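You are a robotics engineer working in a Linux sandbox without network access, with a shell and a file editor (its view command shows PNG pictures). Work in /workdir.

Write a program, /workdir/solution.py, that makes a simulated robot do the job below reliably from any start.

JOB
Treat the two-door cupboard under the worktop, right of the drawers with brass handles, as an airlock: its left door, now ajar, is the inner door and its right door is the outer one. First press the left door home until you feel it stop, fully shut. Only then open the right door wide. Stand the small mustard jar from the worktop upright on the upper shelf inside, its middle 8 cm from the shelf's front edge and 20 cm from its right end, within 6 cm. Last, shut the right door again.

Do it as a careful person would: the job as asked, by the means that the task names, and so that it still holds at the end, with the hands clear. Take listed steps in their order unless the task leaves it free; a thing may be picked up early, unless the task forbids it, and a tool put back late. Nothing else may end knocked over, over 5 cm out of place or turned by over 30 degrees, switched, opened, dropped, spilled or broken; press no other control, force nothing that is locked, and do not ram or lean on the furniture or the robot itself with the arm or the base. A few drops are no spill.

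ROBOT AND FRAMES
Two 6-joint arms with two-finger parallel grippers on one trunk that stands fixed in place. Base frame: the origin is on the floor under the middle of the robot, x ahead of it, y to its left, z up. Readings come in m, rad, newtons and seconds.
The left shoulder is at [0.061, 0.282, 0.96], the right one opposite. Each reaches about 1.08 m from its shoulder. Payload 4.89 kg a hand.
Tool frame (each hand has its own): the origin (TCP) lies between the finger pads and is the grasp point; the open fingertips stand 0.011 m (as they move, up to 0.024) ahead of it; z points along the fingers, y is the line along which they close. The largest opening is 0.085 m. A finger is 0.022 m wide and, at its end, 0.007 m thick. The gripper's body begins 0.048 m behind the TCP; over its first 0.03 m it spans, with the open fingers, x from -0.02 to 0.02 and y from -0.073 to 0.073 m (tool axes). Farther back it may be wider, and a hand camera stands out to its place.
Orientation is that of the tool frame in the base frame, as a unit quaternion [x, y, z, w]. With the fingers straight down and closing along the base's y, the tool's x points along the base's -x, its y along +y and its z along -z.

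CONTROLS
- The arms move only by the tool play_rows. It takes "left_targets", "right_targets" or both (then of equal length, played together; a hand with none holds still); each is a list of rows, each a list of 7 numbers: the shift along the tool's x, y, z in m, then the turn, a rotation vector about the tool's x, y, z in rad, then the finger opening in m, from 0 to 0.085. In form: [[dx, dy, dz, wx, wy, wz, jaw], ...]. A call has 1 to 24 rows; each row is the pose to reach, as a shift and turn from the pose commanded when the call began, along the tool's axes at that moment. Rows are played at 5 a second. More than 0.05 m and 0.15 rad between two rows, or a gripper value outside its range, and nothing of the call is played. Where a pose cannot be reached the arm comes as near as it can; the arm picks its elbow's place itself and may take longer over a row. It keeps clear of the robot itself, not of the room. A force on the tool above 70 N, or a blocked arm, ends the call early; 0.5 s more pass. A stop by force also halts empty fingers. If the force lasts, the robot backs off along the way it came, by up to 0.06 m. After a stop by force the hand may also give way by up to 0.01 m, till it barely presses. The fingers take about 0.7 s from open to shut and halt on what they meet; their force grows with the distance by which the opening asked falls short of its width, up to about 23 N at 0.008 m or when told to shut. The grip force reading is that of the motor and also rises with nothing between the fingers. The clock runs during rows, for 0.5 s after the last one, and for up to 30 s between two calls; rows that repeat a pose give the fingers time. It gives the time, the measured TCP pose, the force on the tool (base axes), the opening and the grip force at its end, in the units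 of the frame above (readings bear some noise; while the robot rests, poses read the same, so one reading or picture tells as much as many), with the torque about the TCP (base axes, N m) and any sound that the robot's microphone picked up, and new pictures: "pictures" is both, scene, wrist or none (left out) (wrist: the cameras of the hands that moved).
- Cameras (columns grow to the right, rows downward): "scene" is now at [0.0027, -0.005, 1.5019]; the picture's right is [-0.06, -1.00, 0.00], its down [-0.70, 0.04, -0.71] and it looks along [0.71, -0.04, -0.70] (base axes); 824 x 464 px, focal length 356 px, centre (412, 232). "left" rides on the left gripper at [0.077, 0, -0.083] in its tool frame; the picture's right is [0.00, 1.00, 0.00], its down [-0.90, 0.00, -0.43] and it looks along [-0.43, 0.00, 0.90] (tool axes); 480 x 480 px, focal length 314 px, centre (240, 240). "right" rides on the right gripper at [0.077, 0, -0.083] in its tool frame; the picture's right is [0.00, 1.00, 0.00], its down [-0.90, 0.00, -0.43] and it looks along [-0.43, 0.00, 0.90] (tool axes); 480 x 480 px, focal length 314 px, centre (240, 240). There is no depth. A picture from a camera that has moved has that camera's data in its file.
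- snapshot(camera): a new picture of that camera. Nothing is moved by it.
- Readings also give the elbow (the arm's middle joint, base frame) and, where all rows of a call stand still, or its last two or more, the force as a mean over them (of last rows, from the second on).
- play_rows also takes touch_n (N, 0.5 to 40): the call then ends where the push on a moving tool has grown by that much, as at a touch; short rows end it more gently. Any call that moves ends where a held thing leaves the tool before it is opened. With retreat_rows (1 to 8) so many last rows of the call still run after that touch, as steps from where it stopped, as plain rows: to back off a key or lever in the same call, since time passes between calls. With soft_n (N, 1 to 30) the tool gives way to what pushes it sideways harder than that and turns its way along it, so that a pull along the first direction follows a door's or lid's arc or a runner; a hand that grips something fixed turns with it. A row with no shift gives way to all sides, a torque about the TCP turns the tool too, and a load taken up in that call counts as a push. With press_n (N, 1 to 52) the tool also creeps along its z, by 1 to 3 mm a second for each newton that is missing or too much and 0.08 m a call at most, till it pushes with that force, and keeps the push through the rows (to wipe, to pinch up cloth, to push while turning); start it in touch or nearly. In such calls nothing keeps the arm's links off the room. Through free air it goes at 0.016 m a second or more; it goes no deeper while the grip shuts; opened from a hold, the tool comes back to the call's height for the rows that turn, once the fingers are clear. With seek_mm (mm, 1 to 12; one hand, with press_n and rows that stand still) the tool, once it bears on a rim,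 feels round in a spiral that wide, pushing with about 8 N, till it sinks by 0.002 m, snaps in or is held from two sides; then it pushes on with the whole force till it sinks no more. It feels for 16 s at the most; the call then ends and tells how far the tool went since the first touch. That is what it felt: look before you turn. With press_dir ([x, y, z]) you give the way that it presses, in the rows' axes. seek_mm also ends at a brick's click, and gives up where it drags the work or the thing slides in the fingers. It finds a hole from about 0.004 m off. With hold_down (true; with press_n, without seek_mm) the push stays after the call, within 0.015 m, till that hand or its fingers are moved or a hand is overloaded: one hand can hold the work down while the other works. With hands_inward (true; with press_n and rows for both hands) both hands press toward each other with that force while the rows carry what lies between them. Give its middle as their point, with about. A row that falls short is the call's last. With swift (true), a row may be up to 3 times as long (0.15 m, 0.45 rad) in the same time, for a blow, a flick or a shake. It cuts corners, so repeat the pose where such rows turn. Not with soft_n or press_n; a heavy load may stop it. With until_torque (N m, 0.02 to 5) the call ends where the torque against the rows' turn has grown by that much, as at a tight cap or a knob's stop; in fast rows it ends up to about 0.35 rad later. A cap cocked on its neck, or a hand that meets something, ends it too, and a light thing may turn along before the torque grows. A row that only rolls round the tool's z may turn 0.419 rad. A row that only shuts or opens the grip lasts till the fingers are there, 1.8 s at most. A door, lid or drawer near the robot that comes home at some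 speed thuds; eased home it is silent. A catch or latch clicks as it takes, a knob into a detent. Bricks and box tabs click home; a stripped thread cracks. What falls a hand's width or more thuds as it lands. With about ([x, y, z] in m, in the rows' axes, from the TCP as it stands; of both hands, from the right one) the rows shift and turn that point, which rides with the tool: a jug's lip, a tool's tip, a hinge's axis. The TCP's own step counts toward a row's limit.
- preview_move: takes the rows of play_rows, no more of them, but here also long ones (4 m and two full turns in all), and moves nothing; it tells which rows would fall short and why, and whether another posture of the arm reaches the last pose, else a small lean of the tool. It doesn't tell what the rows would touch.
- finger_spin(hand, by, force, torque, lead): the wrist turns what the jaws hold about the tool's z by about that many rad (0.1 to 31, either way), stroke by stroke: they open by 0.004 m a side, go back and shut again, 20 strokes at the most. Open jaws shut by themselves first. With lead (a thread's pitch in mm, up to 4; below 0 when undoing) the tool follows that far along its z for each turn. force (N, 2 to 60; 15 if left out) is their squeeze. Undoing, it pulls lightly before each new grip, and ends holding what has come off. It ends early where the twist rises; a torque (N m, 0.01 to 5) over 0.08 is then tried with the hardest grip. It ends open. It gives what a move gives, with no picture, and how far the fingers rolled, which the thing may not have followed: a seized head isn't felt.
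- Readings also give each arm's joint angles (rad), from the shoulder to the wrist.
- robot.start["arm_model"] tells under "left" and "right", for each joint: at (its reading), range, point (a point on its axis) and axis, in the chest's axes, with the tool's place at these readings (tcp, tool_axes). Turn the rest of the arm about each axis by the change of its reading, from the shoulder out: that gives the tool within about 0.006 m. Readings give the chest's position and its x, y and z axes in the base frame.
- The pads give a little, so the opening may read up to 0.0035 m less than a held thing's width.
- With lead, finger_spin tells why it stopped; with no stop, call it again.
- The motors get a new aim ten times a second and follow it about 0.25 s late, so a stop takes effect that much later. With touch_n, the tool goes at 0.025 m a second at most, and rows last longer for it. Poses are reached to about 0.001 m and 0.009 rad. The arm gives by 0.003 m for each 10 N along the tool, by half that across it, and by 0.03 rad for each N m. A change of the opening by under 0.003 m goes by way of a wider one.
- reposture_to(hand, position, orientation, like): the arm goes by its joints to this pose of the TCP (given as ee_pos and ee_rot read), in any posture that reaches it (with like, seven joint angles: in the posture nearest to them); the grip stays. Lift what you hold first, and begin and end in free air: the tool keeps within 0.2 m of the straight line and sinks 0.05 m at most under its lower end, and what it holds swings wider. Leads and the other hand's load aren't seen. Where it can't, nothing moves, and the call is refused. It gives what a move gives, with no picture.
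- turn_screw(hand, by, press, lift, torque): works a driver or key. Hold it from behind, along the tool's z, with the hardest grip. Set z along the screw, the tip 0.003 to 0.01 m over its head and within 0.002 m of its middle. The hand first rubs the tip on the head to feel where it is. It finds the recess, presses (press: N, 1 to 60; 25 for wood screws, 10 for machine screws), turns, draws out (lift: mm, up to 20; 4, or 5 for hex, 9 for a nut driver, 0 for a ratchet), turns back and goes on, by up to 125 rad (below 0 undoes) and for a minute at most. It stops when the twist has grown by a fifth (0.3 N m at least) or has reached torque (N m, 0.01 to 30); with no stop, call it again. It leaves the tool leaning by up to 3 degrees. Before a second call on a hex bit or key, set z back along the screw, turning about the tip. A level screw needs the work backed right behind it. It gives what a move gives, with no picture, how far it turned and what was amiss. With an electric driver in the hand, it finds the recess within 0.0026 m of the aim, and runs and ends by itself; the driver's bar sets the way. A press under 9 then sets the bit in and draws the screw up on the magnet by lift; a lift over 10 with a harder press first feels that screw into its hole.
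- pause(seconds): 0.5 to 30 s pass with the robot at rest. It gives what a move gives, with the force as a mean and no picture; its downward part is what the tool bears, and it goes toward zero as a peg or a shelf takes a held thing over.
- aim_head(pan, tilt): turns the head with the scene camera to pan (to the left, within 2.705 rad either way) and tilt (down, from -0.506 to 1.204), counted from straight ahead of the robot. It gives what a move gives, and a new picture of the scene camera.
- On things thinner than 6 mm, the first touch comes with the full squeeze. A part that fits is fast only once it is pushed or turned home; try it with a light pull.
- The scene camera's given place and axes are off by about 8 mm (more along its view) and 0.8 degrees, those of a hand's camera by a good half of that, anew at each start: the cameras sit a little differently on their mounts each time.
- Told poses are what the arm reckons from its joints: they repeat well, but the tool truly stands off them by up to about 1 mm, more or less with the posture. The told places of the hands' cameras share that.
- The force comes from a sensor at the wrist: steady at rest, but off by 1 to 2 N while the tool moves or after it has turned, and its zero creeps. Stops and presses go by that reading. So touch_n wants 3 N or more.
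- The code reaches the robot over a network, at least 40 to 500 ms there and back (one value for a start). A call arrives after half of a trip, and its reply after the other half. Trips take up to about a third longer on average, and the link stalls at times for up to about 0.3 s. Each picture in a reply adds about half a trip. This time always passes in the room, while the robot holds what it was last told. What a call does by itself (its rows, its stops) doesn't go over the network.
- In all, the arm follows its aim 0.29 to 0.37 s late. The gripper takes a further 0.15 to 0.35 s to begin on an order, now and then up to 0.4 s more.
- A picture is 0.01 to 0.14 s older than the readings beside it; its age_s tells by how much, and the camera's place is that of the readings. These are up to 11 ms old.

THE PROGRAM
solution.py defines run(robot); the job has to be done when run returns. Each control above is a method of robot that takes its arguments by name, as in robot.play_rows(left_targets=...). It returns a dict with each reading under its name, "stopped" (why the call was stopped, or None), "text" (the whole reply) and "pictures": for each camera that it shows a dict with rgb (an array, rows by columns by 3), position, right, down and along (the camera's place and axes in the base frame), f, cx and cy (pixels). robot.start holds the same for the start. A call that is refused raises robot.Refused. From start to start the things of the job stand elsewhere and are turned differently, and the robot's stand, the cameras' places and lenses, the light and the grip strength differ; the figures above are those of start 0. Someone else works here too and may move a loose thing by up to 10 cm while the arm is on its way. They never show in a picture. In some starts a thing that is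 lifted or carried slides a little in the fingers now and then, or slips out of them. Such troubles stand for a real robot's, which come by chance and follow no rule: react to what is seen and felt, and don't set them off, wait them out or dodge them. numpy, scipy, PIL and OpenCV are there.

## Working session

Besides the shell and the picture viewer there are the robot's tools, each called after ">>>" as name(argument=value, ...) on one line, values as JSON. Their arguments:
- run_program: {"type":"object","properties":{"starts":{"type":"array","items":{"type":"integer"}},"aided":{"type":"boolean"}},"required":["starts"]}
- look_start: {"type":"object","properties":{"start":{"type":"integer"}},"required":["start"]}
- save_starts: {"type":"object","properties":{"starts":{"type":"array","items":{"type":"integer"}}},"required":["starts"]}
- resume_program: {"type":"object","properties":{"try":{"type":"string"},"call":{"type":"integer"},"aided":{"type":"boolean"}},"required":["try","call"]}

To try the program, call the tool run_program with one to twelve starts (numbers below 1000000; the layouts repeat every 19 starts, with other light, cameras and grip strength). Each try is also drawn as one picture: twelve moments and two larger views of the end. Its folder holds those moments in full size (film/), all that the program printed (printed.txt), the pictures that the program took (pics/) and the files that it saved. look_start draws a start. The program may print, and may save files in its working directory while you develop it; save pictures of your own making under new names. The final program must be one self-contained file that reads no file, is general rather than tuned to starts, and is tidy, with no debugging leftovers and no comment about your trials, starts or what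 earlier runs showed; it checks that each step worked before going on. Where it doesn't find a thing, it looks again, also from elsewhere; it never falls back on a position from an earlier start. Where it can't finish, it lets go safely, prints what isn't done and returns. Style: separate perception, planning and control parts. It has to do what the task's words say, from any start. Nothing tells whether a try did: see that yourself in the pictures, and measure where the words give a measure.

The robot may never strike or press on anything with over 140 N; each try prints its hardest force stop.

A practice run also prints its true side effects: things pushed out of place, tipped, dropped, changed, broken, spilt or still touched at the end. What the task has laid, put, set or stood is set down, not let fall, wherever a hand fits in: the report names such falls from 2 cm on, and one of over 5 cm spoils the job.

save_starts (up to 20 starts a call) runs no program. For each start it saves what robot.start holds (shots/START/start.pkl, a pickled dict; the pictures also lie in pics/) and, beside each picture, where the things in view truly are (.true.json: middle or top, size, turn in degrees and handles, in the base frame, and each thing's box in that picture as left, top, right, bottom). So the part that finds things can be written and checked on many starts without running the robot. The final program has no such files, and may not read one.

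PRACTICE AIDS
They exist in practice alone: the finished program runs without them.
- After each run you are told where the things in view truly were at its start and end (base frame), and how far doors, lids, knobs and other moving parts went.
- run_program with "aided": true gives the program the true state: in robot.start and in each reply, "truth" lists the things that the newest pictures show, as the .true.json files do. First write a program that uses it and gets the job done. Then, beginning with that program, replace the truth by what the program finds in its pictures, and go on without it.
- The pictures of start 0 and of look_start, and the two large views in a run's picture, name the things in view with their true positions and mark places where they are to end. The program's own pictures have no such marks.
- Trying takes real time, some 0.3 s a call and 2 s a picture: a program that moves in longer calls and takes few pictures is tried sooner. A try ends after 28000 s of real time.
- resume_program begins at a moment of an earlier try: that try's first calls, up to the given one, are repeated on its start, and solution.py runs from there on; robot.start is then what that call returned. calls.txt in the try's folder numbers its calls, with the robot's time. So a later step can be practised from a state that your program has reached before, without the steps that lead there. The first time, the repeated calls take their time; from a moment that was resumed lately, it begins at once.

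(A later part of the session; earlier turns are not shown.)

>>> run_program(starts=[3013,3014,3015,3016,3017,3018,3019,4000,51234,77777,314159,999001])

```text
start 3013: the program ran to its end; ended at 165 s after 68 calls; force stops 0; side effects: none; picture: runs/014_start3013/film.png
truly, at the start (base frame, m): left crockery cupboard door middle [0.625, 0.408, 0.511], turned to 20.0 degrees (shut 0.0, open 108.0); right crockery cupboard door middle [0.694, 0.001, 0.511], turned to 0.0 degrees (shut 0.0, open 108.0); mustard jar middle [0.903, 0.107, 0.943], turned 66.0 degrees; wire hook hanger middle [0.798, -0.299, 0.945], turned -90.0 degrees; radish sprout middle [0.831, -0.36, 0.967], turned -68.0 degrees; cress leaf middle [0.802, -0.402, 0.953], turned -53.0 degrees; cress sprig middle [0.839, -0.382, 0.966], turned 171.0 degrees; lettuce leaf middle [0.832, -0.401, 0.967], turned 70.0 degrees; pak choi leaf middle [0.793, -0.439, 0.957], turned 76.0 degrees; lid middle [0.903, 0.107, 0.983], turned 66.0 degrees; radish sprout middle [0.804, -0.446, 0.972], turned -169.0 degrees; cress sprig middle [0.852, -0.412, 0.986], turned -74.0 degrees; cress sprig middle [0.831, -0.429, 0.96], turned -90.0 degrees
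truly, at the end (base frame, m): left crockery cupboard door middle [0.694, 0.399, 0.511], turned to -0.0 degrees (shut 0.0, open 108.0); right crockery cupboard door middle [0.694, 0.001, 0.511], turned to -0.0 degrees (shut 0.0, open 108.0); wire hook hanger middle [0.798, -0.299, 0.945], turned -90.0 degrees; pak choi leaf middle [0.793, -0.439, 0.957], turned 76.0 degrees; cress leaf middle [0.802, -0.402, 0.953], turned -53.0 degrees; radish sprout middle [0.831, -0.36, 0.967], turned -68.0 degrees; pak choi leaf middle [0.803, -0.46, 0.965], turned -164.0 degrees; lettuce leaf middle [0.832, -0.401, 0.967], turned 70.0 degrees; cress sprig middle [0.839, -0.382, 0.966], turned 171.0 degrees; cress sprig middle [0.824, -0.449, 0.982], turned 50.0 degrees; cress sprig middle [0.831, -0.429, 0.96], turned -90.0 degrees
truly, parts that move: left crockery cupboard door turns from 0 (shut) to 108 (open) degrees: 20 at the start, -0 to 20 on the way, -0 at the end; right crockery cupboard door turns from 0 (shut) to 108 (open) degrees: 0 at the start, 0 to 97.7 on the way, -0 at the end
Done: the jar stands on the upper shelf and both doors are shut.

start 3014: the program ran to its end; ended at 175 s after 68 calls; force stops 0; side effects: none; picture: runs/014_start3014/film.png
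truly, at the start (base frame, m): left crockery cupboard door middle [0.675, 0.358, 0.511], turned to 20.0 degrees (shut 0.0, open 108.0); right crockery cupboard door middle [0.744, -0.049, 0.511], turned to 0.0 degrees (shut 0.0, open 108.0); mustard jar middle [0.841, 0.122, 0.943], turned -138.0 degrees; wire hook hanger middle [0.848, -0.349, 0.945], turned -90.0 degrees; lid middle [0.841, 0.122, 0.983], turned -138.0 degrees
truly, at the end (base frame, m): left crockery cupboard door middle [0.744, 0.349, 0.511], turned to -0.0 degrees (shut 0.0, open 108.0); right crockery cupboard door middle [0.744, -0.049, 0.511], turned to -0.0 degrees (shut 0.0, open 108.0)
truly, parts that move: left crockery cupboard door turns from 0 (shut) to 108 (open) degrees: 20 at the start, -0 to 20 on the way, -0 at the end; right crockery cupboard door turns from 0 (shut) to 108 (open) degrees: 0 at the start, 0 to 97.9 on the way, -0 at the end
Done: the jar stands on the upper shelf and both doors are shut.

start 3015: the program ran to its end; ended at 176 s after 68 calls; force stops 0; side effects: none; picture: runs/014_start3015/film.png
truly, at the start (base frame, m): left crockery cupboard door middle [0.725, 0.358, 0.511], turned to 20.0 degrees (shut 0.0, open 108.0); right crockery cupboard door middle [0.794, -0.049, 0.511], turned to 0.0 degrees (shut 0.0, open 108.0); mustard jar middle [0.922, 0.247, 0.943], turned -72.0 degrees; top crockery cupboard shelf top [1.082, 0.15, 0.52], turned -90.0 degrees; wire hook hanger middle [0.898, -0.35, 0.945], turned -90.0 degrees
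truly, at the end (base frame, m): left crockery cupboard door middle [0.794, 0.349, 0.511], turned to -0.0 degrees (shut 0.0, open 108.0); right crockery cupboard door middle [0.794, -0.049, 0.511], turned to -0.0 degrees (shut 0.0, open 108.0)
truly, parts that move: left crockery cupboard door turns from 0 (shut) to 108 (open) degrees: 20 at the start, -0 to 20 on the way, -0 at the end; right crockery cupboard door turns from 0 (shut) to 108 (open) degrees: 0 at the start, 0 to 98.3 on the way, -0 at the end
Done: the jar stands on the upper shelf and both doors are shut.

start 3016: the program ran to its end; ended at 179 s after 68 calls; force stops 0; side effects: none; picture: runs/014_start3016/film.png
truly, at the start (base frame, m): left crockery cupboard door middle [0.625, 0.408, 0.511], turned to 20.0 degrees (shut 0.0, open 108.0); right crockery cupboard door middle [0.694, 0.001, 0.511], turned to 0.0 degrees (shut 0.0, open 108.0); mustard jar middle [0.822, 0.253, 0.943], turned -106.0 degrees; wire hook hanger middle [0.798, -0.3, 0.945], turned -90.0 degrees; radish sprout middle [0.831, -0.36, 0.967], turned -68.0 degrees; pak choi leaf middle [0.793, -0.439, 0.957], turned 76.0 degrees; lid middle [0.822, 0.253, 0.983], turned -106.0 degrees; lettuce leaf middle [0.832, -0.401, 0.967], turned 70.0 degrees; cress leaf middle [0.86, -0.359, 0.953], turned -4.0 degrees; cress sprig middle [0.823, -0.45, 0.982], turned 50.0 degrees; cress sprig middle [0.852, -0.412, 0.986], turned -74.0 degrees; pak choi leaf middle [0.803, -0.461, 0.965], turned -164.0 degrees; lettuce leaf middle [0.825, -0.435, 0.937], turned 33.0 degrees; lettuce leaf middle [0.845, -0.441, 0.961], turned -108.0 degrees; cress sprig middle [0.857, -0.439, 0.986], turned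 -7.0 degrees; cress sprig middle [0.873, -0.441, 0.994], turned 77.0 degrees
truly, at the end (base frame, m): left crockery cupboard door middle [0.694, 0.399, 0.511], turned to -0.0 degrees (shut 0.0, open 108.0); right crockery cupboard door middle [0.694, 0.001, 0.511], turned to -0.0 degrees (shut 0.0, open 108.0); wire hook hanger middle [0.798, -0.3, 0.945], turned -90.0 degrees; pak choi leaf middle [0.793, -0.439, 0.957], turned 76.0 degrees; cress leaf middle [0.802, -0.402, 0.953], turned -53.0 degrees; radish sprout middle [0.831, -0.36, 0.967], turned -68.0 degrees; pak choi leaf middle [0.803, -0.461, 0.965], turned -164.0 degrees; lettuce leaf middle [0.832, -0.401, 0.967], turned 70.0 degrees; cress sprig middle [0.839, -0.382, 0.966], turned 171.0 degrees; cress sprig middle [0.823, -0.45, 0.982], turned 50.0 degrees
truly, parts that move: left crockery cupboard door turns from 0 (shut) to 108 (open) degrees: 20 at the start, -0 to 20 on the way, -0 at the end; right crockery cupboard door turns from 0 (shut) to 108 (open) degrees: 0 at the start, 0 to 97.8 on the way, -0 at the end; kitchen scale tare button slides from 0 (shut) to 2 (open) mm: -0 at the start, -0 to -0 on the way, -0 at the end
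Done: the jar stands on the upper shelf and both doors are shut.

start 3017: the program ran to its end; ended at 213 s after 106 calls; force stops 0; side effects: mustard jar tipped; picture: runs/014_start3017/film.png
truly, at the start (base frame, m): left crockery cupboard door middle [0.575, 0.458, 0.511], turned to 20.0 degrees (shut 0.0, open 108.0); right crockery cupboard door middle [0.644, 0.051, 0.511], turned to 0.0 degrees (shut 0.0, open 108.0); mustard jar middle [0.793, 0.303, 0.943], turned 93.0 degrees; lid middle [0.793, 0.303, 0.983], turned 93.0 degrees; wire hook hanger middle [0.748, -0.249, 0.945], turned -90.0 degrees; radish sprout middle [0.781, -0.31, 0.967], turned -68.0 degrees; cress sprig middle [0.789, -0.332, 0.966], turned 171.0 degrees; pak choi leaf middle [0.743, -0.389, 0.957], turned 76.0 degrees
truly, at the end (base frame, m): left crockery cupboard door middle [0.644, 0.449, 0.511], turned to -0.0 degrees (shut 0.0, open 108.0); right crockery cupboard door middle [0.436, -0.166, 0.511], turned to 97.5 degrees (shut 0.0, open 108.0); mustard jar middle [0.627, 0.231, 0.93], turned -179.0 degrees; top crockery cupboard shelf top [0.932, 0.25, 0.52], turned -90.0 degrees; wire hook hanger middle [0.748, -0.249, 0.945], turned -90.0 degrees
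truly, parts that move: left crockery cupboard door turns from 0 (shut) to 108 (open) degrees: 20 at the start, -0 to 20 on the way, -0 at the end; right crockery cupboard door turns from 0 (shut) to 108 (open) degrees: 0 at the start, 0 to 97.5 on the way, 97.5 at the end
Trying to stand the jar on the shelf: the left hand did not arrive (stopped in row 11 (left hand): the held thing left the tool; the commanded pose is now the measured one).
Trying to stand the jar on the shelf: the jar is not seen standing anywhere.
Trying to stand the jar on the shelf: the jar is not seen standing anywhere.
Trying to stand the jar on the shelf: the jar is not seen standing anywhere.
Trying to stand the jar on the shelf: the jar is not seen standing anywhere.
Trying to stand the jar on the shelf: the jar is not seen standing anywhere.
Not done: stand the jar on the shelf; shut the right door.

start 3018: the program ran to its end; ended at 166 s after 68 calls; force stops 0; side effects: none; picture: runs/014_start3018/film.png
truly, at the start (base frame, m): left crockery cupboard door middle [0.625, 0.408, 0.511], turned to 20.0 degrees (shut 0.0, open 108.0); right crockery cupboard door middle [0.694, 0.001, 0.511], turned to 0.0 degrees (shut 0.0, open 108.0); mustard jar middle [0.889, 0.27, 0.943], turned -172.0 degrees; lid middle [0.889, 0.27, 0.983], turned -172.0 degrees
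truly, at the end (base frame, m): left crockery cupboard door middle [0.694, 0.399, 0.511], turned to -0.0 degrees (shut 0.0, open 108.0); right crockery cupboard door middle [0.694, 0.001, 0.511], turned to -0.0 degrees (shut 0.0, open 108.0); wire hook hanger middle [0.798, -0.3, 0.945], turned -90.0 degrees; pak choi leaf middle [0.793, -0.439, 0.957], turned 76.0 degrees; cress leaf middle [0.802, -0.402, 0.953], turned -53.0 degrees; radish sprout middle [0.804, -0.446, 0.972], turned -169.0 degrees; radish sprout middle [0.831, -0.36, 0.967], turned -68.0 degrees; pak choi leaf middle [0.803, -0.461, 0.965], turned -164.0 degrees; lettuce leaf middle [0.832, -0.401, 0.967], turned 70.0 degrees; cress leaf middle [0.826, -0.389, 0.943], turned -116.0 degrees; cress sprig middle [0.839, -0.382, 0.966], turned 171.0 degrees; cress sprig middle [0.823, -0.45, 0.982], turned 50.0 degrees; cress sprig middle [0.831, -0.429, 0.96], turned -90.0 degrees
truly, parts that move: left crockery cupboard door turns from 0 (shut) to 108 (open) degrees: 20 at the start, -0 to 20 on the way, -0 at the end; right crockery cupboard door turns from 0 (shut) to 108 (open) degrees: 0 at the start, 0 to 97.9 on the way, -0 at the end; kitchen scale tare button slides from 0 (shut) to 2 (open) mm: -0 at the start, -0 to -0 on the way, -0 at the end
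Done: the jar stands on the upper shelf and both doors are shut.

start 3019: the program ran to its end; ended at 183 s after 68 calls; force stops 0; side effects: none; picture: runs/014_start3019/film.png
truly, at the start (base frame, m): left crockery cupboard door middle [0.725, 0.408, 0.511], turned to 20.0 degrees (shut 0.0, open 108.0); right crockery cupboard door middle [0.794, 0.001, 0.511], turned to 0.0 degrees (shut 0.0, open 108.0); mustard jar middle [0.896, 0.17, 0.943], turned -131.0 degrees; lid middle [0.896, 0.17, 0.983], turned -131.0 degrees
truly, at the end (base frame, m): left crockery cupboard door middle [0.794, 0.399, 0.511], turned to -0.0 degrees (shut 0.0, open 108.0); right crockery cupboard door middle [0.794, 0.001, 0.511], turned to -0.0 degrees (shut 0.0, open 108.0)
truly, parts that move: left crockery cupboard door turns from 0 (shut) to 108 (open) degrees: 20 at the start, -0 to 20 on the way, -0 at the end; right crockery cupboard door turns from 0 (shut) to 108 (open) degrees: 0 at the start, 0 to 97.4 on the way, -0 at the end
Done: the jar stands on the upper shelf and both doors are shut.

start 4000: the program ran to its end; ended at 168 s after 68 calls; force stops 0; side effects: none; picture: runs/014_start4000/film.png
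truly, at the start (base frame, m): left crockery cupboard door middle [0.625, 0.408, 0.511], turned to 20.0 degrees (shut 0.0, open 108.0); right crockery cupboard door middle [0.694, 0.001, 0.511], turned to 0.0 degrees (shut 0.0, open 108.0); mustard jar middle [0.778, 0.255, 0.943], turned 45.0 degrees; lid middle [0.778, 0.255, 0.983], turned 45.0 degrees
truly, at the end (base frame, m): left crockery cupboard door middle [0.694, 0.399, 0.511], turned to -0.0 degrees (shut 0.0, open 108.0); right crockery cupboard door middle [0.694, 0.001, 0.511], turned to -0.0 degrees (shut 0.0, open 108.0); wire hook hanger middle [0.798, -0.299, 0.945], turned -90.0 degrees; cress leaf middle [0.802, -0.402, 0.953], turned -53.0 degrees; radish sprout middle [0.831, -0.36, 0.967], turned -68.0 degrees; pak choi leaf middle [0.803, -0.46, 0.965], turned -164.0 degrees; lettuce leaf middle [0.832, -0.401, 0.967], turned 70.0 degrees; cress sprig middle [0.839, -0.382, 0.966], turned 171.0 degrees; cress sprig middle [0.824, -0.449, 0.982], turned 50.0 degrees
truly, parts that move: left crockery cupboard door turns from 0 (shut) to 108 (open) degrees: 20 at the start, -0 to 20 on the way, -0 at the end; right crockery cupboard door turns from 0 (shut) to 108 (open) degrees: 0 at the start, 0 to 98 on the way, -0 at the end
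Done: the jar stands on the upper shelf and both doors are shut.

start 51234: the program ran to its end; ended at 171 s after 68 calls; force stops 0; side effects: none; picture: runs/014_start51234/film.png
truly, at the start (base frame, m): left crockery cupboard door middle [0.625, 0.408, 0.511], turned to 20.0 degrees (shut 0.0, open 108.0); right crockery cupboard door middle [0.694, 0.001, 0.511], turned to 0.0 degrees (shut 0.0, open 108.0); mustard jar middle [0.778, 0.255, 0.943], turned 45.0 degrees; lid middle [0.778, 0.255, 0.983], turned 45.0 degrees
truly, at the end (base frame, m): left crockery cupboard door middle [0.694, 0.399, 0.511], turned to -0.0 degrees (shut 0.0, open 108.0); right crockery cupboard door middle [0.694, 0.001, 0.511], turned to -0.0 degrees (shut 0.0, open 108.0); wire hook hanger middle [0.798, -0.3, 0.945], turned -90.0 degrees; pak choi leaf middle [0.793, -0.439, 0.957], turned 76.0 degrees; cress leaf middle [0.802, -0.402, 0.953], turned -53.0 degrees; radish sprout middle [0.831, -0.36, 0.967], turned -68.0 degrees; pak choi leaf middle [0.803, -0.461, 0.965], turned -164.0 degrees; lettuce leaf middle [0.832, -0.401, 0.967], turned 70.0 degrees; cress sprig middle [0.839, -0.382, 0.966], turned 171.0 degrees; cress sprig middle [0.823, -0.45, 0.982], turned 50.0 degrees; cress sprig middle [0.831, -0.429, 0.96], turned -90.0 degrees
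truly, parts that move: left crockery cupboard door turns from 0 (shut) to 108 (open) degrees: 20 at the start, -0 to 20 on the way, -0 at the end; right crockery cupboard door turns from 0 (shut) to 108 (open) degrees: 0 at the start, 0 to 97.9 on the way, -0 at the end
Done: the jar stands on the upper shelf and both doors are shut.

start 77777: the program ran to its end; ended at 168 s after 68 calls; force stops 0; side effects: none; picture: runs/014_start77777/film.png
truly, at the start (base frame, m): left crockery cupboard door middle [0.625, 0.408, 0.511], turned to 20.0 degrees (shut 0.0, open 108.0); right crockery cupboard door middle [0.694, 0.001, 0.511], turned to 0.0 degrees (shut 0.0, open 108.0); mustard jar middle [0.778, 0.255, 0.943], turned 45.0 degrees; lid middle [0.778, 0.255, 0.983], turned 45.0 degrees
truly, at the end (base frame, m): left crockery cupboard door middle [0.694, 0.399, 0.511], turned to -0.0 degrees (shut 0.0, open 108.0); right crockery cupboard door middle [0.694, 0.001, 0.511], turned to -0.0 degrees (shut 0.0, open 108.0); wire hook hanger middle [0.798, -0.299, 0.945], turned -90.0 degrees; pak choi leaf middle [0.793, -0.439, 0.957], turned 76.0 degrees; cress leaf middle [0.802, -0.402, 0.953], turned -53.0 degrees; radish sprout middle [0.831, -0.36, 0.967], turned -68.0 degrees; pak choi leaf middle [0.803, -0.46, 0.965], turned -164.0 degrees; cress sprig middle [0.813, -0.423, 0.949], turned -80.0 degrees; lettuce leaf middle [0.832, -0.401, 0.967], turned 70.0 degrees; cress sprig middle [0.839, -0.382, 0.966], turned 171.0 degrees; cress sprig middle [0.824, -0.449, 0.982], turned 50.0 degrees; cress sprig middle [0.831, -0.429, 0.96], turned -90.0 degrees
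truly, parts that move: left crockery cupboard door turns from 0 (shut) to 108 (open) degrees: 20 at the start, -0 to 20 on the way, -0 at the end; right crockery cupboard door turns from 0 (shut) to 108 (open) degrees: 0 at the start, 0 to 97.5 on the way, -0 at the end
Done: the jar stands on the upper shelf and both doors are shut.

start 314159: the program ran to its end; ended at 170 s after 68 calls; force stops 0; side effects: none; picture: runs/014_start314159/film.png
truly, at the start (base frame, m): left crockery cupboard door middle [0.725, 0.358, 0.511], turned to 20.0 degrees (shut 0.0, open 108.0); right crockery cupboard door middle [0.794, -0.049, 0.511], turned to 0.0 degrees (shut 0.0, open 108.0); mustard jar middle [0.922, 0.247, 0.943], turned -72.0 degrees; lid middle [0.922, 0.247, 0.983], turned -72.0 degrees
truly, at the end (base frame, m): left crockery cupboard door middle [0.794, 0.349, 0.511], turned to -0.0 degrees (shut 0.0, open 108.0); right crockery cupboard door middle [0.794, -0.049, 0.511], turned to -0.0 degrees (shut 0.0, open 108.0)
truly, parts that move: left crockery cupboard door turns from 0 (shut) to 108 (open) degrees: 20 at the start, -0 to 20 on the way, -0 at the end; right crockery cupboard door turns from 0 (shut) to 108 (open) degrees: 0 at the start, 0 to 97.5 on the way, -0 at the end
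Done: the jar stands on the upper shelf and both doors are shut.

start 999001: the program ran to its end; ended at 170 s after 68 calls; force stops 0; side effects: none; picture: runs/014_start999001/film.png
truly, at the start (base frame, m): left crockery cupboard door middle [0.725, 0.358, 0.511], turned to 20.0 degrees (shut 0.0, open 108.0); right crockery cupboard door middle [0.794, -0.049, 0.511], turned to 0.0 degrees (shut 0.0, open 108.0); mustard jar middle [1.015, 0.189, 0.943], turned -92.0 degrees; top crockery cupboard shelf top [1.082, 0.15, 0.52], turned -90.0 degrees
truly, at the end (base frame, m): left crockery cupboard door middle [0.794, 0.349, 0.511], turned to -0.0 degrees (shut 0.0, open 108.0); right crockery cupboard door middle [0.794, -0.049, 0.511], turned to -0.0 degrees (shut 0.0, open 108.0)
truly, parts that move: left crockery cupboard door turns from 0 (shut) to 108 (open) degrees: 20 at the start, -0 to 20 on the way, -0 at the end; right crockery cupboard door turns from 0 (shut) to 108 (open) degrees: 0 at the start, 0 to 97.6 on the way, -0 at the end; kitchen scale tare button slides from 0 (shut) to 2 (open) mm: -0 at the start, -0 to -0 on the way, -0 at the end
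Done: the jar stands on the upper shelf and both doors are shut.
```

View /workdir/runs/014_start3017/film.png

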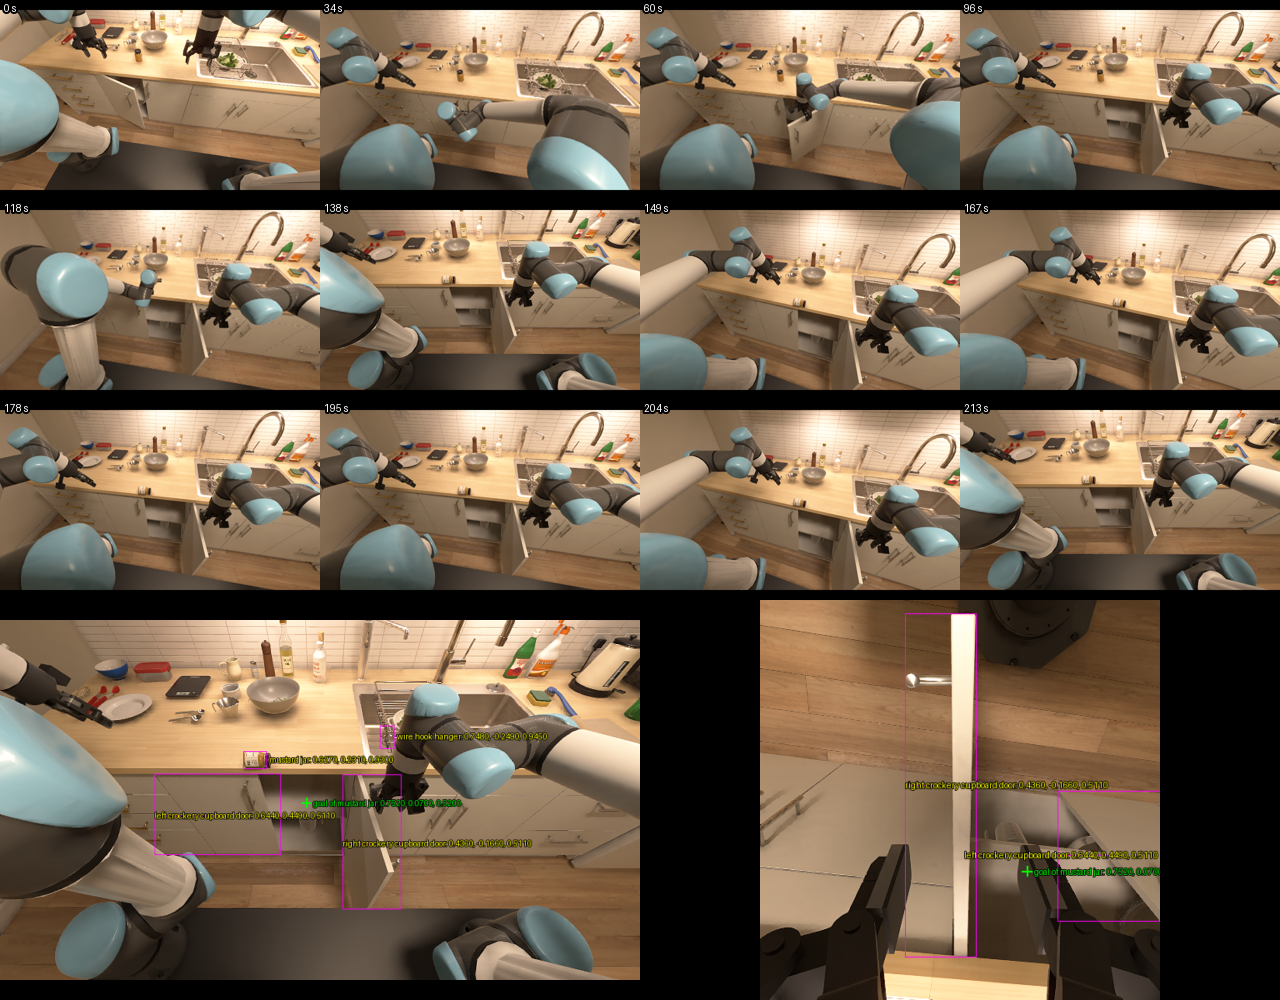

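```bash
cd /workdir && sed -n 36,54p runs/014_start3017/calls.txt | tr '\n' ';'; ls runs/014_start3017/pics/*.png | sed 's/.*\///' | head -30 | tr '\n' ' '; cat dev/m.py; cd dev; python rep2.py 014 2>&1 | cut -c1-90
```

```text
36 97.1 s snapshot;37 101.4 s play_rows;38 101.8 s snapshot;39 105.3 s play_rows;40 105.6 s snapshot;41 110.9 s play_rows;42 113.3 s play_rows;43 115.0 s play_rows;44 118.0 s play_rows;45 120.2 s play_rows;46 122.1 s play_rows;47 125.1 s play_rows;48 126.5 s aim_head;49 127.1 s snapshot;50 127.8 s snapshot;51 130.5 s play_rows;52 132.1 s aim_head;53 132.7 s snapshot;54 133.3 s snapshot;000_left.png 000_right.png 000_scene.png 003_scene.png 004_scene.png 005_left.png 006_right.png 017_right.png 041_left.png 043_left.png 047_scene.png 048_scene.png 049_left.png 051_left.png 054_left.png 065_scene.png 066_scene.png 067_left.png 069_scene.png 070_scene.png 071_left.png 073_scene.png 074_scene.png 075_left.png 077_scene.png 078_scene.png 079_left.png 081_scene.png 082_scene.png 083_left.png import sys,glob,cv2,numpy as np
T=[]
for a in sys.argv[1:]:
    r,ids=a.split(':')
    fs=sorted(glob.glob(f'/workdir/runs/{r}/pics/*.png'))
    for i in ids.split(','):
        f=fs[int(i)];im=cv2.imread(f)
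        im=cv2.resize(im,(int(im.shape[1]*400/im.shape[0]),400),interpolation=cv2.INTER_AREA)
        if 'scene' not in f: im=im[::-1,::-1].copy()
        cv2.putText(im,r.split('start')[-1]+':'+i,(4,18),0,0.6,(0,255,0),2);T.append(im)
rows=[[]]
for t in T:
    if sum(x.shape[1] for x in rows[-1])+t.shape[1]>1600: rows.append([])
    rows[-1].append(t)
cv2.imwrite('m.png',np.vstack([np.pad(np.hstack(r),((0,0),(0,1600-sum(x.shape[1] for x in r)),(0,0))) for r in rows]))
3013 11 seen [16.  1.] hand [-3. -0.] | []
3014 12 seen [11.  8.] hand [-6.  4.] | []
3015 13 seen [8. 1.] hand [-3. -1.] | []
3016 14 seen [17.  1.] hand [-4. -3.] | []
3017 15 seen None hand [-157.   11.] | ['Trying to stand the jar on the shelf: the left ha
3018 16 seen [8. 3.] hand [-10.   0.] | []
3019 17 seen [17.  2.] hand [-3. -1.] | []
314159 13 seen [10.  3.] hand [-4. -0.] | []
4000 10 seen [8. 2.] hand [-7. -2.] | []
51234 10 seen [10.  1.] hand [-5. -2.] | []
77777 10 seen [8. 2.] hand [-6.  2.] | []
999001 0 seen [11.  1.] hand [-4.  1.] | []
```

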